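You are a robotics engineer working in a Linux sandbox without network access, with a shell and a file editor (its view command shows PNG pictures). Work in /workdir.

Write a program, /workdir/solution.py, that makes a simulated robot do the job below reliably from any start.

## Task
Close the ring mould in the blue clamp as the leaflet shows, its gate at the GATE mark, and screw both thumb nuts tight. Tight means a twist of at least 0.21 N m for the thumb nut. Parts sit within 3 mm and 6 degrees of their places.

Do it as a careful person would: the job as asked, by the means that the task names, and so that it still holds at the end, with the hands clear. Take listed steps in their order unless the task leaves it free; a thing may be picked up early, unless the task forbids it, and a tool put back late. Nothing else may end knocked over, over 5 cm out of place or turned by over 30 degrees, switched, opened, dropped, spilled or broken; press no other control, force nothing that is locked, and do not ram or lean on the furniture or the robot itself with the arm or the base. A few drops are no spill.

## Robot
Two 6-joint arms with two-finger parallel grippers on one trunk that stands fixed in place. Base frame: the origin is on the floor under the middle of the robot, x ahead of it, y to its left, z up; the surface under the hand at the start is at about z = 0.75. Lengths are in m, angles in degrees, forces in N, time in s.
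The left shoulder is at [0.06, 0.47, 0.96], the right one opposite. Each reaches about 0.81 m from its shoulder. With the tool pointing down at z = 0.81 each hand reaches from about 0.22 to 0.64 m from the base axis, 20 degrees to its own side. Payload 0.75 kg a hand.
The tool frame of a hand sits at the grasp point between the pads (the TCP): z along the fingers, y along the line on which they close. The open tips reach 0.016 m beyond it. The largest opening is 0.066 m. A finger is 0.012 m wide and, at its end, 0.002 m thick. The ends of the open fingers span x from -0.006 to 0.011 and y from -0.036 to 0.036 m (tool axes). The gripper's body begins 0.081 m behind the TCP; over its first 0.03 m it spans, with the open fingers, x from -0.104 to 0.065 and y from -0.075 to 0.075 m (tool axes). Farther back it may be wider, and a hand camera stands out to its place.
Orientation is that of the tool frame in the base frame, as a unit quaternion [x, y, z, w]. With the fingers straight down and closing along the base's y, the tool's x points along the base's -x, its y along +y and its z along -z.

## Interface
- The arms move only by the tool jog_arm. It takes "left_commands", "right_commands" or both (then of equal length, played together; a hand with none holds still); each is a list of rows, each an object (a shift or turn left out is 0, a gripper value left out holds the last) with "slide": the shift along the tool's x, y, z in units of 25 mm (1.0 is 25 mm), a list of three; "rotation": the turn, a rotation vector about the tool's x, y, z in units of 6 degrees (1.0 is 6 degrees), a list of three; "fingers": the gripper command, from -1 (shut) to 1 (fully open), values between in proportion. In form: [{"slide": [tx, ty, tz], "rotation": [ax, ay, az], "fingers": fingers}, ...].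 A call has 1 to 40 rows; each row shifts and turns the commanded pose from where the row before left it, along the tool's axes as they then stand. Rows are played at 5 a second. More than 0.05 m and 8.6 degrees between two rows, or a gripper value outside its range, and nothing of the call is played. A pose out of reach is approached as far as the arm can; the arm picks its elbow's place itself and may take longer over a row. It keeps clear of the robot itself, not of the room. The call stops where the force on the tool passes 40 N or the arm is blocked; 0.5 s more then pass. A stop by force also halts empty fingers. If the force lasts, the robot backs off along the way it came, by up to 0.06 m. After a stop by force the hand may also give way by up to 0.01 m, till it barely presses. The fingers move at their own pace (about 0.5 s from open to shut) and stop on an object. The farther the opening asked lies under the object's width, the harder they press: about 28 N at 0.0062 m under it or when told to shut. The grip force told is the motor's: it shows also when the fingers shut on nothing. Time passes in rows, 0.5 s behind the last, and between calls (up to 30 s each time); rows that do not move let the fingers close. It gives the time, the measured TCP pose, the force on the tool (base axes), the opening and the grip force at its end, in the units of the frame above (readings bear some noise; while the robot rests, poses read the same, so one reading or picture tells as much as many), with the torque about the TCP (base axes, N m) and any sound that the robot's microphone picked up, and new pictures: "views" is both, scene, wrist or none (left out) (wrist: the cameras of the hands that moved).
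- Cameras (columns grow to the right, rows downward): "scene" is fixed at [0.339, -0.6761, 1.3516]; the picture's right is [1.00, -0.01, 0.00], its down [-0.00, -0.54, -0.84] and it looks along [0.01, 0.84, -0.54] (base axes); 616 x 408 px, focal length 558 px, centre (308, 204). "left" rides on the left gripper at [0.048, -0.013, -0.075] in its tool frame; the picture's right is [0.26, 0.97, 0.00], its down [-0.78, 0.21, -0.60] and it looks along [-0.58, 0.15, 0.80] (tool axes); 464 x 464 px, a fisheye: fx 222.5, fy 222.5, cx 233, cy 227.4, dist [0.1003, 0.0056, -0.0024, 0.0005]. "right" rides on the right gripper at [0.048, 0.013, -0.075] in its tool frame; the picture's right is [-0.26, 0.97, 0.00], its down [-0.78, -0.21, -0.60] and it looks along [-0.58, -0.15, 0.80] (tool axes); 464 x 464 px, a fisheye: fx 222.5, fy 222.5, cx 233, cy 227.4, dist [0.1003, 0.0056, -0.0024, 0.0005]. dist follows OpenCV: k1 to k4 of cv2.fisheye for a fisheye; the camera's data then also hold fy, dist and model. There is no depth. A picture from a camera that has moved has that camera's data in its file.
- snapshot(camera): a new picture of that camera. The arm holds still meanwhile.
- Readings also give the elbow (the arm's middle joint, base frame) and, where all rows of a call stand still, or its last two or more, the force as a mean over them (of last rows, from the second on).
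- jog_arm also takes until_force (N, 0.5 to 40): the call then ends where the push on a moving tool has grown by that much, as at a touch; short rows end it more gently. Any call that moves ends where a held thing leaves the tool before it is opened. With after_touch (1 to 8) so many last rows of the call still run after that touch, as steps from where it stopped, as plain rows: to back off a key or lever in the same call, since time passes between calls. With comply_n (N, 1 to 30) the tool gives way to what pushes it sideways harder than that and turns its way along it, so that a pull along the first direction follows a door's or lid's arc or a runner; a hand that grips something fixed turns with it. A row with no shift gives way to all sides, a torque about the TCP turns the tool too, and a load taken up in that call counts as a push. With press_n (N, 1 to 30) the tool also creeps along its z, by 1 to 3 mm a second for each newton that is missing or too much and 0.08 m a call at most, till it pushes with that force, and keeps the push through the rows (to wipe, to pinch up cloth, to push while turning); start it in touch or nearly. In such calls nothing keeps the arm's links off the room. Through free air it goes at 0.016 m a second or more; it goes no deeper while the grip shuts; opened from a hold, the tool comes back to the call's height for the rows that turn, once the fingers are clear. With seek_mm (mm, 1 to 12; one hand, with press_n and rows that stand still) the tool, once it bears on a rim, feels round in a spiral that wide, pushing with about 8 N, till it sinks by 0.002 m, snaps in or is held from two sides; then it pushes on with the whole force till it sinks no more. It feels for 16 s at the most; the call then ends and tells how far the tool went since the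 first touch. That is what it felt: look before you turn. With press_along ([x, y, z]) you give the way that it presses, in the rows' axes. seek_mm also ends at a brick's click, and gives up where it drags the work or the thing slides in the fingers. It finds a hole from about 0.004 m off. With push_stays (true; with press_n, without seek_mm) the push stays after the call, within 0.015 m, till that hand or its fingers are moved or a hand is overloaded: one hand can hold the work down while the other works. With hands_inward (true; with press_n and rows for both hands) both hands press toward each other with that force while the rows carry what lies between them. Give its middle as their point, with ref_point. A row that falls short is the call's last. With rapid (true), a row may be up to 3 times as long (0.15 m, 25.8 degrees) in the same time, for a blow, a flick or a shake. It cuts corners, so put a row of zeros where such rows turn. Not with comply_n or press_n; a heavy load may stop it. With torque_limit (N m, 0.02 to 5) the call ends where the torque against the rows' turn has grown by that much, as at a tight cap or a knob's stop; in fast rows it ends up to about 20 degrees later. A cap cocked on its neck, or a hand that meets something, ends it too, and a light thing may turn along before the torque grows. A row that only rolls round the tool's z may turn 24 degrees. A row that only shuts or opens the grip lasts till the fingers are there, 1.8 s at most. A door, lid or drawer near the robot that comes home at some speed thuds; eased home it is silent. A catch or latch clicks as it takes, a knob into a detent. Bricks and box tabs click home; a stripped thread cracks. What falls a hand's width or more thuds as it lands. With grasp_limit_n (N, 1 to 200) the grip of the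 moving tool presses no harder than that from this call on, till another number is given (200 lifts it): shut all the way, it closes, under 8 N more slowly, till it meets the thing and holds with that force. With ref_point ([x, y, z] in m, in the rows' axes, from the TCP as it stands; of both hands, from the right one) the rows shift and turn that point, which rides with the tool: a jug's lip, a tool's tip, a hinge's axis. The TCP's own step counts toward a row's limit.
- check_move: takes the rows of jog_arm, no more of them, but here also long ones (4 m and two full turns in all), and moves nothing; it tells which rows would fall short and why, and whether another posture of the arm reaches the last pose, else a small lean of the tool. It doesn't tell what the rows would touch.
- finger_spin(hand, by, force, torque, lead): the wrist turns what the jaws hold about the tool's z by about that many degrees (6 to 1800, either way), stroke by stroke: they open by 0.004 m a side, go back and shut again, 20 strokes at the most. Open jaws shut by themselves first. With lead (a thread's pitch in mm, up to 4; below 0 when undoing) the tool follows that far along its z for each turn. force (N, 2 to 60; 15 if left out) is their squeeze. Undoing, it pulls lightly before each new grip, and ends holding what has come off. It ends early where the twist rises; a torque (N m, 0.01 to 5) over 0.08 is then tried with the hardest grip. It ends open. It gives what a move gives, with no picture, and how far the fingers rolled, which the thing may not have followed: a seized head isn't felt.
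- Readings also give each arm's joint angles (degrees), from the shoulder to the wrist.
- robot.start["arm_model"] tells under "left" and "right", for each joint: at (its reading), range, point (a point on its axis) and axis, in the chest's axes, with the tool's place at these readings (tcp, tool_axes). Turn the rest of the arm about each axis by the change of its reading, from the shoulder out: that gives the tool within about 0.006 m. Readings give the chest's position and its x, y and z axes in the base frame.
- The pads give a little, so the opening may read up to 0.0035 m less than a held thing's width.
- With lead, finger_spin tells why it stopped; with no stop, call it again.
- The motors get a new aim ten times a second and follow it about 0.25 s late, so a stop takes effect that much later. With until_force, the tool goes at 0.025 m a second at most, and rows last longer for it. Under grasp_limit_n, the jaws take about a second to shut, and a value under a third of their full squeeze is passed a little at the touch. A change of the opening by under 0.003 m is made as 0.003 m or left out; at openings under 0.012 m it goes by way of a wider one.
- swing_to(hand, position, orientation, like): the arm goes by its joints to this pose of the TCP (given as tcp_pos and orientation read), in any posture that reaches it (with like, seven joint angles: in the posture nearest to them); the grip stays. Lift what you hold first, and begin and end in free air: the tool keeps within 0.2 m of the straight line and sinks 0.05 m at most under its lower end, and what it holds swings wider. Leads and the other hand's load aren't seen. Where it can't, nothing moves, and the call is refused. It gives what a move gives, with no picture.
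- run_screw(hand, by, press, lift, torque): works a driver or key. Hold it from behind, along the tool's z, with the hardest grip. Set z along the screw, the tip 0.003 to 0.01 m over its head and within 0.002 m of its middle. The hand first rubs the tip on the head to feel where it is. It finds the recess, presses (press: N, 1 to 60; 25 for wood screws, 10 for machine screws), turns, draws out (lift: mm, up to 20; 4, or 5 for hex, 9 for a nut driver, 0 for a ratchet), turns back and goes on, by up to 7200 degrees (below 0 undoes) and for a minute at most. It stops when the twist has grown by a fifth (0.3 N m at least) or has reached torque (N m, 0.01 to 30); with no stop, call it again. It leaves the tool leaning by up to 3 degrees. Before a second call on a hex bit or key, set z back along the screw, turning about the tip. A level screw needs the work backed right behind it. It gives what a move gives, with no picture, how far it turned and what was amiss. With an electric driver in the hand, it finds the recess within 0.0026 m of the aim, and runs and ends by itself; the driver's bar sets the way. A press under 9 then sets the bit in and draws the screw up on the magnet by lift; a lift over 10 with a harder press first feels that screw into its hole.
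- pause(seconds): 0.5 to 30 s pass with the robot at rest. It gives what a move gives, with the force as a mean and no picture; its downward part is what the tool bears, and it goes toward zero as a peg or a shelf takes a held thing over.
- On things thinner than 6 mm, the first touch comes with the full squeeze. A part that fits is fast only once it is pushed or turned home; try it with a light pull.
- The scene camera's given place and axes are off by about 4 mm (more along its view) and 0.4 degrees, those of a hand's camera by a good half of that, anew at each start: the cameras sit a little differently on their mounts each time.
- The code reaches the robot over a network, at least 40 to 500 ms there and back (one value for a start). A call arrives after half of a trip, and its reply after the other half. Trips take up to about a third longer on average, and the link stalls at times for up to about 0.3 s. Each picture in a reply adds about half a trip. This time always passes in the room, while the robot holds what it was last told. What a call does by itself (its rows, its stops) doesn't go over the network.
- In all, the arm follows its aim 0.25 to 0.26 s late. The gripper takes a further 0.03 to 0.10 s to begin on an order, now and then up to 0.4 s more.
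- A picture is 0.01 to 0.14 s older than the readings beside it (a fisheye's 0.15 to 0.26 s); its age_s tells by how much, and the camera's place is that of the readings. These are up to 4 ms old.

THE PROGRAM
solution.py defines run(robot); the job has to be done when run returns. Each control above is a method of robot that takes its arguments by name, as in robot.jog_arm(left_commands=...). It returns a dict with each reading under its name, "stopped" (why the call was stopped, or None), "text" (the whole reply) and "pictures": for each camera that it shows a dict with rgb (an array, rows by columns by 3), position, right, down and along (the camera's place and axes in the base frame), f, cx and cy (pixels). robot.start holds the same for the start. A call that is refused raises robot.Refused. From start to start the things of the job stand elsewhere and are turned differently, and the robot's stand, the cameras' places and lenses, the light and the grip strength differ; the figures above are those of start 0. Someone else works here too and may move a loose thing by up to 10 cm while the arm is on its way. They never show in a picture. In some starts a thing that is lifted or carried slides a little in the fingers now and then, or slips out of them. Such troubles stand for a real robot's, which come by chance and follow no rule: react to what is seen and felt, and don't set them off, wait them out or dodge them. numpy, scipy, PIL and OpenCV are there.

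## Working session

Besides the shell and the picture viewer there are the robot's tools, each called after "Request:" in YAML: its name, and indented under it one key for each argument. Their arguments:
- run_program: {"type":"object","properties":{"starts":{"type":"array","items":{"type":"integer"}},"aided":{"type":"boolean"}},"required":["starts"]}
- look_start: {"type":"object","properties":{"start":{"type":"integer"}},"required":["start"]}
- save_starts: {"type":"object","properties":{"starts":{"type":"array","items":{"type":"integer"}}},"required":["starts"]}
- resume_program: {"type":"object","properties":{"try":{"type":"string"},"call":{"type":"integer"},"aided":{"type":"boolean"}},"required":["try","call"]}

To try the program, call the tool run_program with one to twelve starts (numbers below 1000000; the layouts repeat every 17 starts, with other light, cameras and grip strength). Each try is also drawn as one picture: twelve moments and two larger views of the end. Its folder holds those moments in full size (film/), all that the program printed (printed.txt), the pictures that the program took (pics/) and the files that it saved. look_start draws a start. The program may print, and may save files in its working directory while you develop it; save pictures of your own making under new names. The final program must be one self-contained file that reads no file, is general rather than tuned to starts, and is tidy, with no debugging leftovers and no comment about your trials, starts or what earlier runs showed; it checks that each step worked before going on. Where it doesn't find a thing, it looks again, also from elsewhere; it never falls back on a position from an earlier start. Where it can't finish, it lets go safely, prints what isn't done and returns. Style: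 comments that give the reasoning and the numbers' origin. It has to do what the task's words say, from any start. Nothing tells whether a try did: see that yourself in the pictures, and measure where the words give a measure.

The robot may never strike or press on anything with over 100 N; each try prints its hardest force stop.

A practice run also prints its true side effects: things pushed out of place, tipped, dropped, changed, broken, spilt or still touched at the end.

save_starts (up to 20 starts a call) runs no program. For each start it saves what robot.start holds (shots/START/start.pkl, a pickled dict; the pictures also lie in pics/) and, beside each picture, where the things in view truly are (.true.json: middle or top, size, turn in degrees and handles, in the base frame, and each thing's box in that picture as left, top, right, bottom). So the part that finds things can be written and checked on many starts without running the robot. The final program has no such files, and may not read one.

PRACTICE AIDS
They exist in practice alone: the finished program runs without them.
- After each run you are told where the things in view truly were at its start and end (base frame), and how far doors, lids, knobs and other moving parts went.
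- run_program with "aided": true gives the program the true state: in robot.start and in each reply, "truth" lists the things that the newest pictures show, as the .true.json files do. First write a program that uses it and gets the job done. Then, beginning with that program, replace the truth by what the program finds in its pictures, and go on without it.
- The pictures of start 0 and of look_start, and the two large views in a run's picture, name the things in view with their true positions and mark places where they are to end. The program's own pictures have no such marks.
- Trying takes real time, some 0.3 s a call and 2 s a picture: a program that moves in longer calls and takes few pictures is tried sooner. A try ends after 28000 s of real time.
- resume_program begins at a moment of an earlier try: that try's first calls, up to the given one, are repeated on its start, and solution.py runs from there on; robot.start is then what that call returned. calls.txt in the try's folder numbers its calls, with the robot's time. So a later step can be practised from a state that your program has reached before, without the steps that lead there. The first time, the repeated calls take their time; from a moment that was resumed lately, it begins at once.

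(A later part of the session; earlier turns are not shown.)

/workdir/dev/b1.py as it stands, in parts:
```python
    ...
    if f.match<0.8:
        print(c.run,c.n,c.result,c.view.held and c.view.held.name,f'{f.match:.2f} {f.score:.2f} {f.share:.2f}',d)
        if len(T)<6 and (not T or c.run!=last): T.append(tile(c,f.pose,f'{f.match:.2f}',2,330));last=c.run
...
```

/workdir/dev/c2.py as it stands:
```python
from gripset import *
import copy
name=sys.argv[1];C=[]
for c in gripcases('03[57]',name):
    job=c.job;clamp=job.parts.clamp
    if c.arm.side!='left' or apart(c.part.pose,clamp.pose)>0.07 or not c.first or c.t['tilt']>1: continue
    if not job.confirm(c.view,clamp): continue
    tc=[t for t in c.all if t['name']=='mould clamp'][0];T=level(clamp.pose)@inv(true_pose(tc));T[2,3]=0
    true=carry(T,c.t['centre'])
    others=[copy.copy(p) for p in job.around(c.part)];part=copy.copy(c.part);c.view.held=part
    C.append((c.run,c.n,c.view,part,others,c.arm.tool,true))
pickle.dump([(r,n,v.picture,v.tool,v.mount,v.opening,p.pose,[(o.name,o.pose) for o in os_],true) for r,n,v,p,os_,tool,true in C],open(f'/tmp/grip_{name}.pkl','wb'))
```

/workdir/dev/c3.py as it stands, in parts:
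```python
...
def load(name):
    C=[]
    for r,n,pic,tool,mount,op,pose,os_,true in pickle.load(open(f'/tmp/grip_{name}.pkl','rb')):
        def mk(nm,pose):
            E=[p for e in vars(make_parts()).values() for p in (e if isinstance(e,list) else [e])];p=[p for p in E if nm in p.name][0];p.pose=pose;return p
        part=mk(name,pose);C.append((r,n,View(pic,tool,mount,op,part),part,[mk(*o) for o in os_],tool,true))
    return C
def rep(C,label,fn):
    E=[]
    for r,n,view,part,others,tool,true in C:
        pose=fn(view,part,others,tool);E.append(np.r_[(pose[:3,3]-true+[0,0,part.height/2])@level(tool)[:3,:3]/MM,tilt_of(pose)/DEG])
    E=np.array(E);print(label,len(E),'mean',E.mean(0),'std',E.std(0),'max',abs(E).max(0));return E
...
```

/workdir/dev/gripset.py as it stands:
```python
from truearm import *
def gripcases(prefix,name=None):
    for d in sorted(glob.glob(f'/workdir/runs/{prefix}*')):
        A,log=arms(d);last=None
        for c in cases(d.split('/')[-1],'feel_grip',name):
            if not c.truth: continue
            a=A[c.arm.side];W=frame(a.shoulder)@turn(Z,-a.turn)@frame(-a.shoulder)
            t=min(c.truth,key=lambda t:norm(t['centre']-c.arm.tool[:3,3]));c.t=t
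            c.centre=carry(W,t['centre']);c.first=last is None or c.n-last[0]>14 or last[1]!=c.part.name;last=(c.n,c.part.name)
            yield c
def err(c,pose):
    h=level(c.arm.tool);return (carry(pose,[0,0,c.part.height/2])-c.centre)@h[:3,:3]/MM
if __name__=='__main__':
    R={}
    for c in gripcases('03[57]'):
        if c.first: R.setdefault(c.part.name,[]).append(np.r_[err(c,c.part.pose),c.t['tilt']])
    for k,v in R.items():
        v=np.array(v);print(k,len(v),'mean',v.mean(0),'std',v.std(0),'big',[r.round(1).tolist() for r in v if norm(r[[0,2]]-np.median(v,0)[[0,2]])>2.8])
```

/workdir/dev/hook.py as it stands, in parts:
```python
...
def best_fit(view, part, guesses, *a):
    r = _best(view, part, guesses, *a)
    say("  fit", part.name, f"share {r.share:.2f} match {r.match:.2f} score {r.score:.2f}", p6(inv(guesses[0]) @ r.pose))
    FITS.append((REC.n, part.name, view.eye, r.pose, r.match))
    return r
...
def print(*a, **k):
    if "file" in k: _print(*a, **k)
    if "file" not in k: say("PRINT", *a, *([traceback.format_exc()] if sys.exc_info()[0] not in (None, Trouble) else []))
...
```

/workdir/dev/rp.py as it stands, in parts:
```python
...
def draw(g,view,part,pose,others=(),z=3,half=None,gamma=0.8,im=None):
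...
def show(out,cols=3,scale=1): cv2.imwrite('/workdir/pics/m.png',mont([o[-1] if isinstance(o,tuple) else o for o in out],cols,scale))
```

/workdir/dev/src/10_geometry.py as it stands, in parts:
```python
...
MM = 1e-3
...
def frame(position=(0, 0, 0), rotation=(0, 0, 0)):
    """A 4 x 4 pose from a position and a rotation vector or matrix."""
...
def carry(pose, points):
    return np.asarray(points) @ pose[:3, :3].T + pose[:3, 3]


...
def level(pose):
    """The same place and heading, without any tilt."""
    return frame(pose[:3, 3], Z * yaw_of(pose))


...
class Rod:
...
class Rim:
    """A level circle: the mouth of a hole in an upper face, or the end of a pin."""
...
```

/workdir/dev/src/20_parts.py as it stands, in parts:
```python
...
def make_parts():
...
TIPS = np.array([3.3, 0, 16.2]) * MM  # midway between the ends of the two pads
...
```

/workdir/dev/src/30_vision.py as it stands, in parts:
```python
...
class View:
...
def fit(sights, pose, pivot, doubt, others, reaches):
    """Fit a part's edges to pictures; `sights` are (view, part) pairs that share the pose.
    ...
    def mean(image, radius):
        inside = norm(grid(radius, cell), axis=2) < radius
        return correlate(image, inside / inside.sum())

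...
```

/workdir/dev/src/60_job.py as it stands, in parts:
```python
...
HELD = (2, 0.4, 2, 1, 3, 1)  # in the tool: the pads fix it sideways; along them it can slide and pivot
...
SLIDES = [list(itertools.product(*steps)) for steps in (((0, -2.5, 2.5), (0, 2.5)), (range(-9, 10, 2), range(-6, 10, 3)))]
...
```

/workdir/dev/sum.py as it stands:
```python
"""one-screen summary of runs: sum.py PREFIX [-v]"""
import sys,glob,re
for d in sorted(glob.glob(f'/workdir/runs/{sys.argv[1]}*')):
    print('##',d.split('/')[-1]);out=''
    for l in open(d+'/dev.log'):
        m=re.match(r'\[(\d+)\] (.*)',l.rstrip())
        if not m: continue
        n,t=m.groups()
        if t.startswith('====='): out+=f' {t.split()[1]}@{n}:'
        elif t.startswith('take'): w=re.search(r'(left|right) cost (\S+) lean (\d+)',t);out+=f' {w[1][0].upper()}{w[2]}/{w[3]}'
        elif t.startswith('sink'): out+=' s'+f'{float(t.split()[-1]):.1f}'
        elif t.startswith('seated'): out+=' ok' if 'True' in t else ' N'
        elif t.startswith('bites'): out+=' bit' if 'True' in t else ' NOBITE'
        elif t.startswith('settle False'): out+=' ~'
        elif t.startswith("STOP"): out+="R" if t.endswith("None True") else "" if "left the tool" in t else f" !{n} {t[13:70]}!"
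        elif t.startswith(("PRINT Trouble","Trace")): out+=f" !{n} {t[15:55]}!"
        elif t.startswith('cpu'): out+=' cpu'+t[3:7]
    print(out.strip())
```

```bash
cd /workdir/dev; python3 sum.py 037; python3 c2.py core; python3 c3.py core; python3 c2.py spacer; python3 c3.py spacer;  python3 c2.py nut; python3 c3.py nut
```

```text
## 037_start24
0@0: 1@65: 2@65: L1.7/20 s0.5 ok 3@96: L0.9/10 s-1.4 ok 4@131: L1.1/10 s-0.9 ok 5@163: L1.5/20 s-0.2 ok 6@199: L4.1/20 s-0.7 ok 7@247: 8@247: L5.9/40 s30.9 s15.2 s15.1 s-0.1 ok 9@311: L2.9/20 s-2.9 ok 10@349: L1.8/10 s4.1 s4.1 s-2.2 ok 11@392: R0.4/10 s-0.7 L0.1/1 s5.0 s5.3 s0.7 bit ok 12@469: R0.2/0 s-0.4 L0.1/0 s5.5 s0.5 bit ok 13@538: 14@643: 15@800: ok ok cpu 62.
## 037_start25
0@0: 1@62: 2@81: L1.9/20RRRRRRRR ~RRRRRRRR ~ !105 the fingers aren't closed on the pink ha! N L1.9/20RRRRRR ~RRRRRRR ~ !158 the pink half has left the fingers! ok 3@166: L3.1/30 s8.7 s8.5 s-0.8 ok 4@217: L1.8/20 ~ s9.4 s6.4 s7.0 s-2.0 ok 5@286: R0.0/0 s-0.9 L0.5/0 s0.3 ok 6@349: L0.9/0 s-0.1 ok 7@384: 8@384: R1.2/10 s-0.0 L2.1/10 ~ s-0.1 ok 9@459: L2.8/20 s-4.1 ok 10@502: R1.2/0 s-2.8 L1.3/0 ~ s-2.2 ok 11@570: R0.1/0 s-0.4 L0.1/0 s2.1 bit ok 12@630: R0.1/0 s-0.4 L0.1/0 s1.1 bit ok 13@696: 14@793: 15@946: ok ok cpu 83.
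## 037_start26
0@0: 1@58: 2@99: L2.3/20 s0.7 ok 3@137: R0.2/0 s-3.0 L0.5/0 s2.5 N !202 the locating pin isn't seen in its place! N !268 not found: locating pin! N !316 not found: locating pin! N !364 not found: locating pin! N !412 not found: locating pin! !412  recent call last):! cpu 63.
## 037_start27
0@0: 1@68: 2@68: L2.0/20 s0.4 ok 3@104: L2.8/30 s-2.1 ok 4@138: R0.3/0 s-0.0 L0.5/0 s-1.4 ok 5@199: R0.2/0 s-0.9 L0.5/1 s0.1 ok 6@256: L2.3/30 s9.9 s-0.0 ok 7@302: 8@302: !305 there is no way to take the pressure pla! N !321 there is no way to take the pressure pla! N !337 there is no way to take the pressure pla! N !353 there is no way to take the pressure pla! N !368 there is no way to take the pressure pla! !368  recent call last):! cpu 63.
## 037_start29
0@0: 1@62: 2@101: L2.7/10 s0.6 ok 3@133: L1.9/20 s-0.4 ok 4@168: L2.9/30 ~ s-1.7 ok 5@208: R0.1/0 s-1.3 L0.5/0 s-0.6 ok 6@272: L0.6/0 s0.6 ok 7@305: 8@305: R1.3/10 s-0.5 L2.1/10 s-0.3 ok 9@374: R1.4/0 !381 the spacer isn't where it was seen! N R1.4/0 s-2.3 L1.2/0 s3.8 s-4.5 ok 10@467: L3.6/30 s20.6 s20.5 s20.5 s-1.8 ok 11@529: R0.2/0 s-0.0 L0.1/0 s1.1 bit ok 12@592: R0.2/0 s-0.8 L0.1/0 s1.1 bit ok 13@658: 14@756: 15@886: ok ok cpu 107
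## 037_start30
0@0: 1@59: 2@80: L2.0/20 s1.1 ok 3@112: L0.5/0 s9.7 s9.5 s6.5 s2.7 N !172 the locating pin isn't seen in its place! N !220 not found: locating pin! N !268 not found: locating pin! N !316 not found: locating pin! N !363 not found: locating pin! !363  recent call last):! cpu 58.
## 037_start31
0@0: 1@63: 2@86: L1.6/20 s0.8 ok 3@120: L0.6/0 s-2.1 ok 4@151: L0.6/0 s-1.1 ok 5@186: L0.7/10 s0.1 ok 6@223: L0.7/0 s10.0 s-0.3 ok 7@270: 8@270: L4.5/30 !288 the pressure plate has left the fingers! N L4.3/30 s15.2 s0.2 ok 9@348: L1.8/10 s19.5 s-2.0 ok 10@405: L1.4/0 s-2.3 ok 11@438: L0.2/0 s1.0 NOBITE s0.6 bit ok 12@492: R0.4/10 s-1.0 L0.1/0 s4.8 s4.4 s0.2 bit ok 13@566: 14@660: 15@799: ok ok cpu 80.
## 037_start32
0@0: 1@64: 2@64: L1.7/20 s0.2 ok 3@97: L1.5/10 s3.4 ok 4@140: L1.0/10 s-1.8 ok 5@173: L2.2/20 s-0.2 ok 6@207: L0.8/0 s7.1 s7.1 s10.8 s10.6 s9.4 s10.7 s10.6 s10.8 !289 the yellow half doesn't go in! s1.3 N L1.0/0 s10.8 s6.9 s10.6 s10.5 s10.1 s11.1 s11.2 s11.2 !404 the yellow half doesn't go in! s1.3 N L1.0/0 s9.8 s7.0 s10.7 s7.1 s7.0 s10.7 s10.9 s10.7 !517 the yellow half doesn't go in! s1.5 N L1.0/0 s6.2 s6.9 s11.2 s5.4 s4.2 s4.3 s4.2 s4.2 s10.5 s12.9 s10.8 s11.1 !638 the yellow half doesn't go in! !642 the yellow half has left the fingers! !642  recent call last):! cpu 66.
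## 037_start33
0@0: 1@59: 2@77: L1.7/20 s0.4 ok 3@107: L1.6/20 ~ s-2.0 ok 4@147: L0.8/10 s8.2 s-2.2 ok 5@185: L2.5/30 s-0.1 ok 6@229: L0.7/0 s-0.2 ok 7@263: 8@263: R1.7/10 ~ s0.5 L2.3/11 s-0.5 ok 9@338: L1.9/10 s-5.0 ok 10@373: L3.2/30 s20.6 s20.6 s20.7 s-2.3 ok 11@440: R0.1/0 s-0.0 L0.1/1 s0.4 bit ok 12@504: R0.1/0 s-0.1 L0.1/0 s5.5 s0.8 bit ok 13@570: ~ 14@676: 15@810: ok ok cpu 62.
## 037_start34
0@0: 1@59: 2@59: L1.8/20 s0.3 ok 3@93: L0.8/10 s-0.7 ok 4@124: L1.2/10 ~ s-0.9 ok 5@171: L1.5/20 ~ s8.2 s0.2 ok 6@218: L0.9/0 s0.1 ok 7@256: 8@256: R1.3/10 s0.9 L2.2/10 !306 the pressure plate has left the fingers! N L2.2/10 s-0.6 ok 9@356: L3.2/20 s-3.9 ok 10@397: L2.2/10 s-2.8 ok 11@436: R0.1/0 s-0.4 L0.1/1 s1.3 bit ok 12@504: R0.1/0 s0.2 L0.1/0 s1.5 bit ok 13@561: 14@653: 15@804: ok ok cpu 60.
prior 15 mean [-0.38 -0.03 -0.14  0.39] std [0.78 0.52 0.79 0.2 ] max [2.05 0.96 1.66 0.77]
(2, 0.4, 2, 1, 3, 1) 15 mean [-0.76 -0.08  0.49  0.63] std [1.75 0.6  1.58 0.35] max [6.43 1.04 4.09 1.37]
(2, 0.4, 0.3, 0.5, 1, 1) 15 mean [-0.52 -0.05  0.55  0.49] std [0.83 0.56 1.16 0.26] max [2.72 1.05 3.6  1.02]
(1, 0.3, 0.3, 0.3, 0.5, 1) 15 mean [-0.54 -0.08  0.45  0.44] std [0.72 0.56 1.02 0.2 ] max [2.06 1.07 2.91 0.74]
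(0.5, 0.2, 0.3, 0.3, 0.5, 1) 15 mean [-0.61 -0.1   0.34  0.42] std [0.68 0.57 0.89 0.2 ] max [1.74 1.08 2.13 0.73]
prior 24 mean [-0.53  0.14 -0.43  0.43] std [0.86 0.55 1.1  0.22] max [2.57 1.39 2.92 0.88]
(2, 0.4, 2, 1, 3, 1) 24 mean [-1.22 -0.17 -0.92  0.46] std [1.48 0.64 0.94 0.27] max [4.98 1.24 2.47 1.04]
(2, 0.4, 0.3, 0.5, 1, 1) 24 mean [-1.17 -0.17 -0.84  0.48] std [1.45 0.64 0.93 0.27] max [5.05 1.29 2.47 1.06]
(1, 0.3, 0.3, 0.3, 0.5, 1) 24 mean [-1.16 -0.17 -0.88  0.45] std [1.45 0.65 0.97 0.24] max [5.17 1.29 2.52 0.95]
(0.5, 0.2, 0.3, 0.3, 0.5, 1) 24 mean [-1.16 -0.17 -0.91  0.44] std [1.45 0.65 1.05 0.24] max [5.25 1.3  3.01 0.96]
prior 22 mean [0.29 0.37 0.85 0.35] std [0.95 0.59 0.93 0.16] max [2.63 1.41 2.39 0.8 ]
(2, 0.4, 2, 1, 3, 1) 22 mean [0.58 0.58 1.74 0.9 ] std [0.63 0.57 0.44 0.44] max [1.5  1.53 2.67 2.26]
(2, 0.4, 0.3, 0.5, 1, 1) 22 mean [0.6  0.57 1.71 0.76] std [0.63 0.57 0.45 0.4 ] max [1.51 1.49 2.6  2.03]
(1, 0.3, 0.3, 0.3, 0.5, 1) 22 mean [0.59 0.55 1.65 0.59] std [0.63 0.57 0.46 0.31] max [1.54 1.41 2.54 1.62]
(0.5, 0.2, 0.3, 0.3, 0.5, 1) 22 mean [0.53 0.52 1.49 0.58] std [0.67 0.64 0.73 0.32] max [1.54 1.4  2.46 1.65]
```

```bash
cd /workdir/dev; cat > c4.py <<'E'
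from c3 import *
T=[]
for name in sys.argv[1:]:
    C=load(name)
    for r,n,view,part,others,tool,true in C:
        f=best_fit(view,part,[tool@frame([x*MM,0,z*MM])@inv(tool)@part.pose for x,z in SLIDES[0]],HELD,others,tool@frame(TIPS))
        f0=fit([(view,part)],part.pose,tool@frame(TIPS),(1,.3,.5,.3,.5,1),others,(2,2))
        e=lambda p:(carry(p,[0,0,part.height/2])-true)@level(tool)[:3,:3]/MM
        print(name,r,n,'prior',e(part.pose).round(1),'near',e(f0.pose).round(1),f'{f0.match:.2f} {f0.score:.2f}','wide',e(f.pose).round(1),f'{f.match:.2f} {f.score:.2f}')
        if norm(e(f.pose))>3.3:
            for p in frame(true-[0,0,part.height/2]),f.pose:
                im=draw(g,view,part,p,others,5,140);cv2.putText(im,f'{r}:{n}',(3,14),0,.5,(0,255,255),1);T.append(im)
show(T[:24],6)
E
python3 c4.py core spacer
```

```text
core 19 187 prior [0.2 0.1 0.4] near [-0.1  0.1  1.4] 0.99 0.82 wide [0.3 0.1 1.9] 0.99 0.83
core 20 184 prior [-1.9  0.5 -1.5] near [-1.3  0.3 -0.2] 0.95 0.74 wide [-0.1  0.6  1.3] 0.96 0.82
core 21 472 prior [-0.8  0.2 -0.7] near [-0.5  0.3  0.4] 0.82 0.67 wide [-0.   0.4  1.3] 0.83 0.70
core 22 210 prior [ 0.6 -0.1  0.2] near [ 0.4 -0.1 -0.3] 0.48 0.37 wide [ 0.2 -0.   1.6] 0.96 0.78
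core 23 218 prior [-0.5 -0.7 -0.4] near [-0.1 -0.5  0.5] 0.90 0.73 wide [ 0.2 -0.4  1.1] 0.90 0.75
core 24 178 prior [ 0.5 -0.3  0.1] near [-0.3 -0.5  0.8] 0.96 0.75 wide [-0.2 -0.5  1. ] 0.97 0.76
core 28 205 prior [-1.4 -0.7 -1.7] near [-0.7 -0.9  0.1] 0.93 0.70 wide [ 0.  -0.7  1.1] 0.94 0.77
core 24 184 prior [-0.2  0.2 -0.6] near [-0.6  0.4 -1.3] 0.48 0.39 wide [-1.5  0.1  0.4] 0.98 0.80
core 25 335 prior [0.2 1.  1.6] near [0.7 1.1 1.3] 0.92 0.79 wide [0.7 1.1 1.2] 0.94 0.79
core 27 241 prior [-0.9 -0.   0.1] near [-0.8  0.   0.6] 0.96 0.79 wide [-0.7  0.   0.9] 0.93 0.81
core 29 257 prior [ 0.5 -0.5 -0.2] near [ 0.9 -0.6 -0.4] 0.36 0.27 wide [-0.9 -0.5  0.3] 0.92 0.76
core 31 205 prior [-0.8  0.9  0.2] near [-1.   0.9  0.7] 0.90 0.72 wide [-0.8  0.9  1. ] 0.95 0.75
core 32 193 prior [-1.  -0.5 -0.2] near [-0.8 -0.5  0.8] 0.96 0.77 wide [-0.3 -0.5  1.4] 0.95 0.80
core 33 209 prior [ 0.6 -0.5  0.8] near [ 0.9 -0.7  1.3] 1.00 0.87 wide [ 1.1 -0.6  1.5] 1.00 0.88
core 34 194 prior [-0.   0.1 -0.3] near [-0.2  0.1  0.7] 0.94 0.81 wide [0.1 0.1 1. ] 0.95 0.84
spacer 19 298 prior [-0.7 -0.2  0. ] near [-1.9 -0.5 -0.4] 0.98 0.48 wide [-3.  -0.7 -1.4] 0.96 0.51
spacer 19 343 prior [-1.3 -0.3  0.2] near [-1.  -0.5  0. ] 0.83 0.46 wide [-1.1 -0.5 -0.1] 0.81 0.46
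spacer 19 384 prior [-0.7  0.2 -0.1] near [0. 0. 0.] 0.91 0.50 wide [ 0.1  0.  -0. ] 0.91 0.51
spacer 20 430 prior [-1.3  0.  -2.9] near [ 0.  -0.2 -1.3] 0.97 0.52 wide [ 0.2 -0.1 -0.2] 0.97 0.60
spacer 20 470 prior [-0.2 -0.1 -1.5] near [-0.3 -0.2 -0.1] 0.86 0.62 wide [-0.1 -0.2  0.4] 0.86 0.65
spacer 21 654 prior [-2.  -0.2 -1.9] near [-3.2 -0.7 -2. ] 1.00 0.58 wide [-3.4 -0.8 -2.2] 1.00 0.61
spacer 22 409 prior [-0.9 -0.1 -0.1] near [-1.8 -0.5 -1.2] 0.94 0.59 wide [-2.3 -0.7 -1.7] 0.94 0.62
spacer 22 476 prior [ 1.  -0.7  0.7] near [-0.8 -0.9 -0.2] 0.81 0.52 wide [-1.2 -1.  -0.8] 0.87 0.56
spacer 23 355 prior [-0.  -0.  -1.3] near [ 0.1 -0.2 -0.6] 0.83 0.59 wide [ 0.2 -0.2 -0.3] 0.86 0.61
spacer 23 400 prior [ 0.8  0.1 -1.8] near [ 0.  -0.1 -1.3] 0.92 0.62 wide [ 0.1 -0.1 -1. ] 0.92 0.64
spacer 28 337 prior [ 0.1  0.2 -1.5] near [ 0.2 -0.  -0.7] 0.88 0.63 wide [ 0.3  0.  -0.4] 0.92 0.66
spacer 28 406 prior [-0.6 -0.3 -1.6] near [-0.  -0.6 -1.4] 0.84 0.49 wide [ 0.  -0.6 -1.2] 0.84 0.49
spacer 24 333 prior [ 0.5  0.6 -0. ] near [-0.1  0.4 -0.8] 0.82 0.64 wide [-0.1  0.4 -1.2] 0.82 0.64
spacer 24 367 prior [-0.9 -0.5 -0.5] near [-1.8 -0.8 -1.2] 0.83 0.49 wide [-2.2 -0.9 -1.8] 0.91 0.54
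spacer 25 480 prior [-1.3  1.4  1.5] near [-0.3  1.3  1. ] 0.88 0.66 wide [-0.3  1.3  0.6] 0.88 0.66
spacer 25 554 prior [0.  1.1 1.5] near [ 0.2  1.  -0.1] 0.94 0.61 wide [-0.1  1.  -0.9] 0.98 0.64
spacer 29 445 prior [-0.3 -0.  -0.8] near [-1.4 -0.3 -1.6] 0.90 0.50 wide [-1.8 -0.4 -2.3] 0.92 0.53
spacer 29 482 prior [-2.6 -0.1 -0.8] near [-3.7 -0.6 -0.7] 0.89 0.50 wide [-4.4 -0.7 -1.3] 0.83 0.53
spacer 31 367 prior [ 0.1  0.5 -1.3] near [-2.   0.1 -1.5] 0.73 0.39 wide [-2.4  0.1 -2. ] 0.75 0.44
spacer 31 422 prior [ 0.2  1.3 -0.3] near [-0.8  1.  -1.4] 0.89 0.48 wide [-1.2  0.9 -2.1] 0.93 0.54
spacer 33 354 prior [-0.5  0.6  0.7] near [-0.4  0.4 -0.1] 0.94 0.65 wide [-0.5  0.4 -0.4] 0.94 0.65
spacer 33 394 prior [-1.8 -0.7  0.3] near [-2.7 -1.1 -0.6] 0.93 0.75 wide [-3.3 -1.2 -1. ] 0.93 0.79
spacer 34 376 prior [0.3 0.4 0.7] near [-0.   0.2  0.6] 0.92 0.67 wide [-0.   0.2  0.5] 0.95 0.68
spacer 34 417 prior [-0.4  0.1  0.6] near [-0.5  0.   0.4] 0.92 0.59 wide [-0.5  0.   0. ] 0.94 0.60
```

View /workdir/pics/m.png

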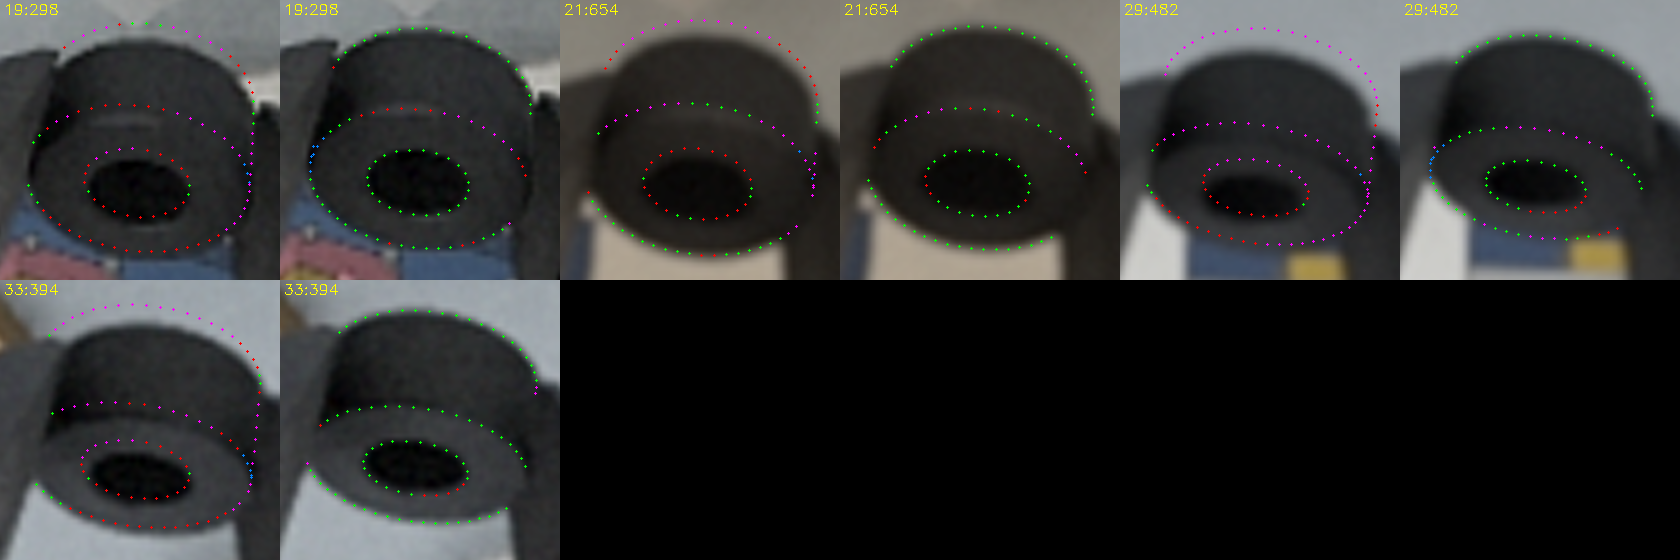

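```bash
cd /workdir/dev; cat > c5.py <<'E'
from c3 import *
C=load('spacer')
for d,ch,hole in (20,0,9.4),(20,.5,9.4),(20,.8,9.4),(20,1.1,9.4),(20,1.4,9.4),(20,.8,9),(20,1.1,9),(19.5,.5,9):
    def fn(view,part,others,tool):
        part.solids=[Rod(d,0,10,chamfer=ch)];part.lines=[Rim(hole,10)]
        f=best_fit(view,part,[tool@frame([x*MM,0,z*MM])@inv(tool)@part.pose for x,z in SLIDES[0]],HELD,others,tool@frame(TIPS));S.append((f.match,f.score));return f.pose
    S=[];rep(C,(d,ch,hole),fn);print(np.mean(S,0))
C=load('core')
for d,ch in (18,1.3),(18,1),(18,.7):
    def fn(view,part,others,tool):
        part.solids=[Rod(d,0,20,chamfer=ch)]
        f=best_fit(view,part,[tool@frame([x*MM,0,z*MM])@inv(tool)@part.pose for x,z in SLIDES[0]],HELD,others,tool@frame(TIPS));S.append((f.match,f.score));return f.pose
    S=[];rep(C,(d,ch),fn);print(np.mean(S,0))
C=load('nut')
for d,ch in (30,.3),(30,0),(30,.8),(30.5,.5):
    def fn(view,part,others,tool):
        part.solids[0]=Rod(d,6,16,chamfer=ch)
        f=best_fit(view,part,[tool@frame([x*MM,0,z*MM])@inv(tool)@part.pose for x,z in SLIDES[0]],HELD,others,tool@frame(TIPS));S.append((f.match,f.score));return f.pose
    S=[];rep(C,(d,ch),fn);print(np.mean(S,0))
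E
python3 c5.py
```

```text
(20, 0, 9.4) 24 mean [-1.15 -0.17 -0.86  1.03] std [1.35 0.63 0.86 0.48] max [4.35 1.25 2.28 2.36]
[0.9  0.59]
(20, 0.5, 9.4) 24 mean [-0.46  0.05  0.79  1.1 ] std [0.88 0.58 0.93 0.71] max [2.77 1.34 2.43 2.6 ]
[0.65 0.52]
(20, 0.8, 9.4) 24 mean [-0.06  0.19  1.81  1.46] std [0.69 0.55 1.05 0.79] max [2.14 1.4  3.98 3.07]
[0.61 0.5 ]
(20, 1.1, 9.4) 24 mean [0.31 0.33 2.86 2.01] std [0.55 0.53 1.12 0.81] max [1.52 1.43 5.25 3.58]
[0.6  0.47]
(20, 1.4, 9.4) 24 mean [0.78 0.45 3.74 2.27] std [0.72 0.5  1.02 1.08] max [2.45 1.55 5.31 4.94]
[0.57 0.44]
(20, 0.8, 9) 24 mean [-0.11  0.21  1.97  2.44] std [0.7  0.58 1.2  1.08] max [2.06 1.47 4.35 4.12]
[0.63 0.51]
(20, 1.1, 9) 24 mean [0.28 0.34 3.   2.97] std [0.52 0.55 1.3  1.1 ] max [1.46 1.49 5.7  4.7 ]
[0.6  0.49]
(19.5, 0.5, 9) 24 mean [0.29 0.28 2.59 1.63] std [0.71 0.59 1.36 1.  ] max [1.72 1.55 5.01 3.64]
[0.64 0.51]
(18, 1.3) 15 mean [-0.29 -0.01  1.14  1.08] std [0.62 0.56 0.41 0.57] max [1.75 1.04 1.86 2.33]
[0.94 0.79]
(18, 1) 15 mean [-1.05 -0.22 -0.16  0.7 ] std [0.62 0.56 0.66 0.34] max [2.51 1.03 1.56 1.31]
[0.95 0.82]
(18, 0.7) 15 mean [-1.7  -0.38 -1.13  1.82] std [0.66 0.58 1.15 0.83] max [3.3  1.31 3.24 4.55]
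[0.96 0.83]
(30, 0.3) 22 mean [0.3  0.52 1.57 1.92] std [0.66 0.58 0.46 0.62] max [1.59 1.49 2.43 3.44]
[0.95 0.75]
(30, 0) 22 mean [0.19 0.44 0.88 0.87] std [0.63 0.56 0.47 0.53] max [1.34 1.35 1.8  2.09]
[0.98 0.75]
(30, 0.8) 22 mean [0.63 0.6  2.75 2.53] std [0.57 0.59 0.46 1.89] max [1.51 1.55 3.53 5.64]
[0.96 0.74]
(30.5, 0.5) 22 mean [-0.25  0.41  0.8   2.45] std [0.68 0.59 0.45 0.64] max [1.83 1.39 1.61 4.1 ]
[0.95 0.76]
```

```bash
cd /workdir/dev; cat > c6.py <<'E'
from c3 import *
def proj(view,part,pose):
    c=[0,0,part.height/2];a,b=carry(part.pose,c),carry(pose,c);ray=b-view.eye[:3,3];ray/=norm(ray)
    return frame(ray*((a-b)@ray))@pose
for name in 'pin','spacer','core','nut':
    C=load(name);rep(C,name+' prior',lambda v,p,o,t:p.pose)
    def fn(view,part,others,tool):
        f=best_fit(view,part,[tool@frame([x*MM,0,z*MM])@inv(tool)@part.pose for x,z in SLIDES[0]],HELD,others,tool@frame(TIPS));return proj(view,part,f.pose)
    rep(C,' ray',fn)
    if name=='pin':
      for shape in [Rim(8,19,hole=False)],[Rim(7,19.7,hole=False)],[Rim(6,20,hole=False)]:
        def fn(view,part,others,tool):
            p=make_parts().pins[0];p.solids=[Rod(1,0,20)];p.solids[0].edges=lambda *a:[];p.lines=shape;p.pose=part.pose;view.held=p
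            f=best_fit(view,p,[tool@frame([x*MM,0,0])@inv(tool)@part.pose for x in (0,-1.5,1.5)],(2,.3,.01,.01,.01,.01),others,tool@frame(TIPS));S.append((f.match,f.score));view.held=part;return proj(view,part,f.pose)
        S=[];rep(C,f' disc {shape[0].radius}',fn);print(np.mean(S,0),np.min(S,0))
E
python3 c6.py
```

```text
Traceback (most recent call last):
  File "/workdir/dev/c6.py", line 6, in <module>
    C=load(name);rep(C,name+' prior',lambda v,p,o,t:p.pose)
  File "/workdir/dev/c3.py", line 4, in load
    for r,n,pic,tool,mount,op,pose,os_,true in pickle.load(open(f'/tmp/grip_{name}.pkl','rb')):
                                                           ~~~~^^^^^^^^^^^^^^^^^^^^^^^^^^^^^^
FileNotFoundError: [Errno 2] No such file or directory: '/tmp/grip_pin.pkl'
```

```bash
cd /workdir/dev; ls /tmp/grip_*; python3 c2.py pin; python3 c6.py
```

```text
/tmp/grip_core.pkl
/tmp/grip_locating.pkl
/tmp/grip_nut.pkl
/tmp/grip_spacer.pkl
pin prior 54 mean [ 0.16  0.06 -1.07  0.31] std [0.98 0.52 1.74 0.15] max [2.93 1.37 4.81 0.88]
 ray 54 mean [-0.21  0.25 -0.96  2.66] std [2.1  0.85 2.09 2.34] max [ 7.75  2.46  5.6  14.64]
 disc 0.004 54 mean [-0.06  0.   -0.75  0.31] std [1.38 0.54 1.62 0.15] max [3.58 1.41 4.2  0.88]
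[0.68 0.47] [0.2  0.17]
 disc 0.0035 54 mean [-0.13  0.18 -0.82  0.31] std [1.24 0.58 1.56 0.15] max [3.15 1.57 4.21 0.88]
[0.58 0.44] [0.24 0.19]
 disc 0.003 54 mean [-0.22 -0.02 -0.73  0.31] std [1.23 0.58 1.48 0.15] max [3.19 1.49 4.03 0.88]
[0.72 0.54] [0.33 0.22]
spacer prior 24 mean [-0.53  0.14 -0.43  0.43] std [0.86 0.55 1.1  0.22] max [2.57 1.39 2.92 0.88]
 ray 24 mean [-0.61 -0.08 -0.3   1.03] std [0.8  0.62 1.03 0.48] max [2.79 1.32 2.95 2.36]
core prior 15 mean [-0.38 -0.03 -0.14  0.39] std [0.78 0.52 0.79 0.2 ] max [2.05 0.96 1.66 0.77]
 ray 15 mean [-0.94 -0.14  0.32  1.08] std [0.82 0.59 0.81 0.57] max [2.69 1.2  1.52 2.33]
nut prior 22 mean [0.29 0.37 0.85 0.35] std [0.95 0.59 0.93 0.16] max [2.63 1.41 2.39 0.8 ]
 ray 22 mean [-0.02  0.44  0.9   1.92] std [0.77 0.64 0.82 0.62] max [1.68 1.51 2.18 3.44]
```

```bash
cd /workdir/dev; cat > c5.py <<'E'
from c3 import *
C=load('spacer')
for d,z0,z1,hole in (20,0,10,9.4),(19.5,.25,9.75,9.4),(19.3,.35,9.65,9.4),(19.6,.6,10,9.4),(19.6,.8,10,9.4),(20,1,10,9.4),(19.6,.6,9.8,9.4),(19.4,.6,10,9.2):
    def fn(view,part,others,tool):
        part.solids=[Rod(d,z0,z1)];part.lines=[Rim(hole,10)]
        f=best_fit(view,part,[tool@frame([x*MM,0,z*MM])@inv(tool)@part.pose for x,z in SLIDES[0]],HELD,others,tool@frame(TIPS));S.append((f.match,f.score));return f.pose
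    S=[];rep(C,(d,z0,z1,hole),fn);print(np.mean(S,0),np.min(S,0))
E
python3 c5.py
```

```text
(20, 0, 10, 9.4) 24 mean [-1.15 -0.17 -0.86  1.03] std [1.35 0.63 0.86 0.48] max [4.35 1.25 2.28 2.36]
[0.9  0.59] [0.75 0.44]
(19.5, 0.25, 9.75, 9.4) 24 mean [-0.04  0.11  1.32  0.95] std [0.86 0.59 1.   0.66] max [2.39 1.4  2.98 2.43]
[0.82 0.54] [0.61 0.39]
(19.3, 0.35, 9.65, 9.4) 24 mean [0.42 0.23 2.25 1.03] std [0.69 0.58 1.1  0.71] max [1.6  1.46 3.95 2.66]
[0.8  0.53] [0.51 0.38]
(19.6, 0.6, 10, 9.4) 24 mean [0.05 0.11 0.88 1.06] std [0.71 0.56 0.79 0.65] max [2.01 1.37 2.36 2.83]
[0.83 0.55] [0.61 0.4 ]
(19.6, 0.8, 10, 9.4) 24 mean [0.23 0.15 1.04 1.11] std [0.64 0.54 0.72 0.73] max [1.54 1.37 2.33 3.03]
[0.83 0.55] [0.65 0.41]
(20, 1, 10, 9.4) 24 mean [-0.29  0.01 -0.16  0.89] std [0.79 0.54 0.68 0.58] max [2.78 1.26 1.51 2.75]
[0.89 0.58] [0.74 0.46]
(19.6, 0.6, 9.8, 9.4) 24 mean [0.1  0.13 1.18 0.91] std [0.67 0.55 0.8  0.57] max [1.71 1.38 2.63 2.66]
[0.83 0.55] [0.63 0.41]
(19.4, 0.6, 10, 9.2) 24 mean [0.32 0.2  1.6  0.97] std [0.65 0.56 0.95 0.47] max [1.53 1.46 3.21 2.46]
[0.82 0.55] [0.58 0.4 ]
```

```bash
cd /workdir/dev; cat tr2.py; python3 tr2.py 037_start30 128 168 "locating pin" "pink mould half" | cut -c1-170
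```

```text
"""held part vs base by call (truth), with dev.log lines: tr2.py RUN a b NAME BASE"""
import sys,pickle,glob,re,numpy as np
d=sorted(glob.glob(f'/workdir/runs/{sys.argv[1]}*'))[-1];s,log,f=pickle.load(open(d+'/rec.pkl','rb'));base=pickle.load(open(d+'/looks.pkl','rb'))[0]
L={}
for l in open(d+'/dev.log'):
    m=re.match(r'\[(\d+)\] (.*)',l)
    if m and not re.match(r'line|  fit search|  fit clamp|  fit pink|fingers',m[2]): L.setdefault(int(m[1]),[]).append(re.sub(r'share \S+ | +(?= )','',m[2]).replace('locating ','')[:80])
for n in range(int(sys.argv[2]),int(sys.argv[3])+1):
    name,k,r=log[n-1-base];T=r.get('truth') or [];tcp=np.array(r['left_tcp_pos'])
    B=[t for t in T if sys.argv[5] in t['name']];P=[t for t in T if sys.argv[4] in t['name']]
    if not B or not P: print(n,'-',*L.get(n,[]));continue
    B=B[0];P=min(P,key=lambda t:np.linalg.norm(t['centre']-tcp));a=np.radians(B['yaw']);v=(np.array(P['centre'])-B['centre'])*1e3
    print(n,f"({np.cos(a)*v[0]+np.sin(a)*v[1]:.1f},{-np.sin(a)*v[0]+np.cos(a)*v[1]:.1f},{P['centre'][2]*1e3:.0f}) t{P['tilt']} dz{(tcp[2]-P['centre'][2])*1e3:.0f} F{r['left_ft_force'][2]:.0f}",*L.get(n,[]))
128 (-13.7,-22.3,812) t0 dz20 F2  fit pin match 0.85 score 0.66 [ 1.03 0.06 -0.17 0.18 0.47 -0. ]
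129 (-15.0,-25.0,798) t1 dz21 F2 settle True [ 1.18 -0.6 0.19]
130 (-15.0,-25.0,798) t1 dz21 F1  fit pin match 0.91 score 0.74 [ 1.39 0.07 -1.58 -0.02 1.31 0.01]
131 (-16.4,-23.3,792) t0 dz21 F2
132 (-15.5,-23.7,792) t0 dz20 F1 settle True [-0.49 -0.05 -0.26]
133 (-15.0,-22.8,790) t0 dz21 F3
134 (-15.0,-22.8,790) t0 dz20 F6
135 (-14.6,-23.0,789) t0 dz21 F14 sink left 9.69
136 (-16.5,-22.2,794) t0 dz21 F-3
137 (-16.5,-22.2,795) t0 dz21 F-2  fit pin match 0.86 score 0.63 [ 1.59 0.15 -2.04 0.33 1.4 0.01]
138 (-14.6,-23.0,792) t0 dz20 F1
139 (-14.1,-24.4,792) t0 dz20 F0 settle True [ 0.28 -0.03 -0.06]
140 (-15.0,-24.0,790) t0 dz20 F2
141 (-15.0,-24.0,789) t0 dz21 F5
142 (-15.0,-24.0,789) t0 dz20 F12 sink left 9.46
143 (-15.0,-24.0,794) t0 dz21 F-2
144 (-15.5,-23.7,795) t0 dz20 F-3  fit pin match 0.85 score 0.70 [-1.89 -0.74 -4. -0.6 -3.76 0.14]
145 (-17.3,-22.8,797) t4 dz20 F1
146 (-16.4,-23.3,795) t4 dz21 F1 settle True [ 0.51 -0.54 0.17]
147 (-16.4,-23.3,792) t4 dz21 F2
148 (-16.4,-23.3,790) t4 dz21 F3
149 (-16.4,-23.3,790) t3 dz20 F6
150 (-16.0,-23.5,790) t3 dz20 F10 sink left 6.49
151 (-16.9,-23.1,798) t3 dz21 F-3
152 (-16.9,-23.1,799) t3 dz20 F-3  fit pin match 0.67 score 0.56 [-1.18 -0.51 -3.84 -0.1 -1.05 0.23]
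153 (-19.7,-19.7,800) t5 dz20 F1
154 (-20.1,-20.6,800) t5 dz20 F-0 settle True [-0.14 -0.35 -0.99]
155 (-20.1,-20.6,797) t5 dz21 F1
156 (-20.1,-20.6,795) t5 dz21 F1
157 (-20.1,-20.6,793) t5 dz21 F1
158 (-20.1,-20.6,790) t5 dz21 F2
159 (-20.1,-20.6,790) t5 dz21 F6
160 (-20.1,-20.6,790) t5 dz20 F12 sink left 2.69
161 (-20.1,-20.6,790) t5 dz20 F3
162 (-20.1,-20.6,790) t0 dz21 F-1
163 (-20.1,-20.6,790) t0 dz55 F-2
164 (-20.1,-20.6,790) t0 dz55 F-2  fit pin match 0.67 score 0.60 [ 2.12 -1.33 -0.02 0.38 0.76 0.01]  fit pin match 0.42 score 0.31 [-0.6 0.11 -0.01 -0.04 -0.18 0.01]
165 (-20.1,-20.6,790) t0 dz73 F-2
166 (-20.1,-20.6,790) t0 dz73 F-2
167 (-20.1,-20.6,790) t0 dz67 F2
168 (-20.1,-20.6,790) t0 dz65 F2  fit pin match 0.33 score 0.28 [-1. -0.5 0.06 0.18 -0.37 0.01]  fit pin match 0.50 score 0.32 [ 0.33 -0.37 -0.05 0.1 0.11 -0. ]
```

```bash
cd /workdir/runs; for d in 037_*; do grep -B7 "seated locating pin" $d/dev.log | grep -E "search locating|fit locating|seated" | awk -v d=$d 'BEGIN{printf "%s:",substr(d,10)} /search/{printf " L%s",$NF} /fit locating/{printf " m%s",$8} /seated/{printf " %s |",$NF} END{print ""}'; done
```

```text
24: L0.89 m1.00 L0.89 m1.00 True | L0.89 m0.86 L0.89 m0.86 True |
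25: L0.88 m0.93 L0.88 m1.00 True | L0.91 m0.93 L0.91 m0.93 True |
26: L0.84 m0.42 L0.84 m0.42 False | L0.86 m0.25 L0.86 m0.92 False | L0.86 m0.42 L0.86 m0.67 False | L0.85 m0.42 L0.85 m0.75 False | L0.86 m0.42 L0.86 m0.92 False |
27: L0.88 m1.00 L0.88 m0.93 True | L0.89 m1.00 L0.89 m1.00 True |
29: L0.86 m0.85 L0.86 m0.85 True | L0.82 m0.86 L0.82 m0.86 True |
30: L-0.00 m0.42 L-0.00 m0.42 False | L-0.00 m0.42 L-0.00 m0.33 False | L-0.00 m0.50 L-0.00 m0.50 False | L-0.00 m0.42 L-0.00 m0.42 False | L-0.00 m0.50 L-0.00 m0.33 False |
31: L0.88 m0.69 L0.88 m0.77 True | L0.87 m0.92 L0.87 m0.92 True |
32: L0.86 m0.67 L0.86 m0.67 True | L0.89 m1.00 L0.89 m0.93 True |
33: L0.88 m0.86 L0.88 m1.00 True | L0.88 m0.92 L0.88 m0.92 True |
34: L0.88 m0.77 L0.88 m0.77 True | L0.89 m1.00 L0.89 m1.00 True |
```

```bash
cd /workdir/dev; cat ed.py rp.py | head -70; cat evalplan.py; ls ../runs/037_start27 ../runs/037_start27/film
```

```text
def sub(f,a,b):
    f='/workdir/dev/src/'+f;s=open(f).read();assert s.count(a)==1,(f,a,s.count(a));open(f,'w').write(s.replace(a,b))
def cut(f,a,b,new):
    f='/workdir/dev/src/'+f;s=open(f).read();assert s.count(a)==1,(a,s.count(a));i=s.index(a);j=s.index(b,i) if b else len(s);open(f,'w').write(s[:i]+new+s[j:])
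G,P,V,A,PL,J,S='10_geometry.py 20_parts.py 30_vision.py 40_arm.py 50_plan.py 60_job.py 70_steps.py'.split()
"""offline helpers: load the current sources, replay a recorded run, draw fits"""
import sys,glob,pickle,os,cv2,numpy as np
sys.path.insert(0,'/workdir/dev')
from mont import mont
np.set_printoptions(precision=2,suppress=True,linewidth=200)
def source(*extra):
    g={'__name__':'sol'}
    for f in sorted(glob.glob('/workdir/dev/src/*.py'))+['/workdir/dev/'+e for e in extra]:
        exec(compile(open(f).read(),f,'exec'),g)
    return g
def rundir(n):
    return sorted(glob.glob(f'/workdir/runs/{n}*'))[0] if n else max(glob.glob('/workdir/runs/*'),key=os.path.getmtime)
def fat(r):
    r=dict(r)
    if r.get('pictures'): r['pictures']={c:dict(p,rgb=cv2.imdecode(p['rgb'],1)) for c,p in r['pictures'].items()}
    return r
class End(BaseException): pass
class Replay:
    class Refused(Exception): pass
    def __init__(s,n,upto=10**9):
        s.start,s.log,s.fits=pickle.load(open(rundir(n)+'/rec.pkl','rb'));s.i=0;s.upto=upto
    def __getattr__(s,name):
        def call(**k):
            if s.i>=min(len(s.log),s.upto): raise End()
            nm,kk,r=s.log[s.i];s.i+=1
            if nm!=name or set(k)!=set(kk): print('diverged at',s.i,name,list(k),'vs',nm,list(kk));raise End()
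            return fat(r)
        return call
def draw(g,view,part,pose,others=(),z=3,half=None,gamma=0.8,im=None):
    o=g['outline'](view,part,pose,others)
    im=cv2.resize((255*(view.picture['rgb'][:,:,::-1]/255)**gamma).astype(np.uint8),None,fx=z,fy=z,interpolation=cv2.INTER_CUBIC)
    if len(o.pixels):
        d,c=g['find_edges'](view,o,2,part.hue);d=np.where(c>.05,abs(d),9).min(1);c=(d<9)*1.
        for u,dd,cc,sh in zip(o.pixels,d,c,o.sharp):
            cv2.circle(im,tuple(int(v) for v in (u+.5)*z),1,(255,0,255) if cc<.06 else (255,128,0) if not sh else (0,255,0) if abs(dd)<.7 else (0,0,255),-1)
    if half:
        c=(view.project(g['carry'](pose,[0,0,getattr(part,'height',0)/2]))*z).astype(int);c=np.clip(c,half,464*z-half)
        im=im[c[1]-half:c[1]+half,c[0]-half:c[0]+half].copy()
    return im
def replay(n,upto=10**9,extra=('hook.py','exp.py'),keep=lambda n,name:True,z=3,half=None):
    """re-run the program on the recorded replies; gives (globals, [(call,name,image)])"""
    os.makedirs('/tmp/rp',exist_ok=True);os.chdir('/tmp/rp');g=source(*extra);R=Replay(n,upto);out=[];f=g['best_fit']
    def fit(v,p,guesses,doubt,others,*a):
        r=f(v,p,guesses,doubt,others,*a)
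        if keep(R.i,p.name):
            im=draw(g,v,p,r.pose,others,z,half);cv2.putText(im,f'{R.i} {p.name} {r.match:.2f}',(3,14),0,.5,(0,255,255),1);out.append((R.i,p.name,im))
        return r
    g['best_fit']=fit
    try: g['run'](R)
    except End: pass
    os.chdir('/workdir');return g,out
def show(out,cols=3,scale=1): cv2.imwrite('/workdir/pics/m.png',mont([o[-1] if isinstance(o,tuple) else o for o in out],cols,scale))
"""planner over all layouts, with true poses"""
import sys,time;sys.path.insert(0,'/workdir/dev');sys.path.insert(0,'/workdir')
from rp import *
from layouts import things
from multiprocessing import Pool
def one(i):
    os.chdir('/tmp/rp');g=source('hook.py');g['say']=lambda *a:None;globals().update({k:g[k] for k in'frame MM Z DEG TABLE carry inv norm plan_move'.split()})
    class R:pass
    R.start=pickle.load(open(f'/workdir/shots/{i}/start.pkl','rb'));job=g['Job'](R);P=job.parts;used=[];t0=time.time()
    for p in job.everything:
        for t in g['truths']({'truth':things(i)},p):
            if t not in used:used.append(t);p.pose=g['true_pose'](t);p.floor=p.pose[2,3];break
    L=job.left;c=P.clamp;studs=carry(c.pose,[[x*MM,0,0] for x in(-55,55)]);far=norm((studs-L.shoulder)[:,:2],axis=1).max();out=[f'{i:2d} far {far:.3f}']
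    if far>.57:
        d=(L.shoulder-c.pose[:3,3])*[1,1,0];c.pose=frame(d/norm(d)*(far-.57))@c.pose
    def places(part):
        ps=[frame([x,y,TABLE],Z*yaw) for x in np.arange(0.26,0.46,0.015) for y in np.arange(-0.1,0.2,0.015) for yaw in([0] if part.round else np.arange(0,360/part.turns,15)*DEG)]
        rim=np.unique(part.clouds[0]*[1,1,0],axis=0)
        ps=[q for q in ps if carry(q,rim)[:,0].min()>.255 and all(o.solids[0].outside(carry(inv(o.pose)@q,rim)).min()>.016 for o in job.around(part))]
        return sorted(ps,key=lambda pose:max(norm(arm.shoulder-pose[:3,3]) for arm in(job.left,job.right)))
    job.free_places=places
    def take(plan,part):
        lean=np.degrees(np.arccos(-plan.tool[2,2]));out.append(f'{plan.arm.side[0]}{plan.cost:.1f}/{lean:.0f}');part.pose=plan.goal
    job.take=take;job.set_down=lambda *a:None
    for part,seat in[(P.pink,(0,0,14)),(P.pins[0],(-14,-25,20)),(P.pins[1],(14,-25,20)),(P.core,(0,12,20)),(P.yellow,(0,0,30)),(P.plate,(0,0,46)),(P.spacers[0],(55,0,54)),(P.spacers[1],(-55,0,54)),(P.nuts[0],(55,0,64)),(P.nuts[1],(-55,0,64))]:
        out.append('|');goal=c.pose@frame(np.array(seat)*MM)
        try:part.pose is None or job.fetch(part,goal)
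        except g['Trouble'] as e:out.append('FAIL')
        part.pose=goal
    return ' '.join(out)+f'  {time.time()-t0:.0f}s'
if __name__=='__main__':
    with Pool(2) as pool:
        for r in pool.imap(one,[int(a) for a in sys.argv[1:]] or range(17)):print(r,flush=True)
../runs/037_start27:
calls.txt
cases.pkl
ck_0.pkl
ck_1.pkl
ck_2.pkl
ck_3.pkl
ck_4.pkl
ck_5.pkl
ck_6.pkl
ck_7.pkl
dev.log
film
film.png
looks.pkl
pics
printed.txt
rec.pkl
solution.py

../runs/037_start27/film:
00_0s.png
01_27s.png
02_57s.png
03_96s.png
04_128s.png
05_161s.png
06_212s.png
07_264s.png
08_333s.png
09_461s.png
10_568s.png
11_703s.png
```

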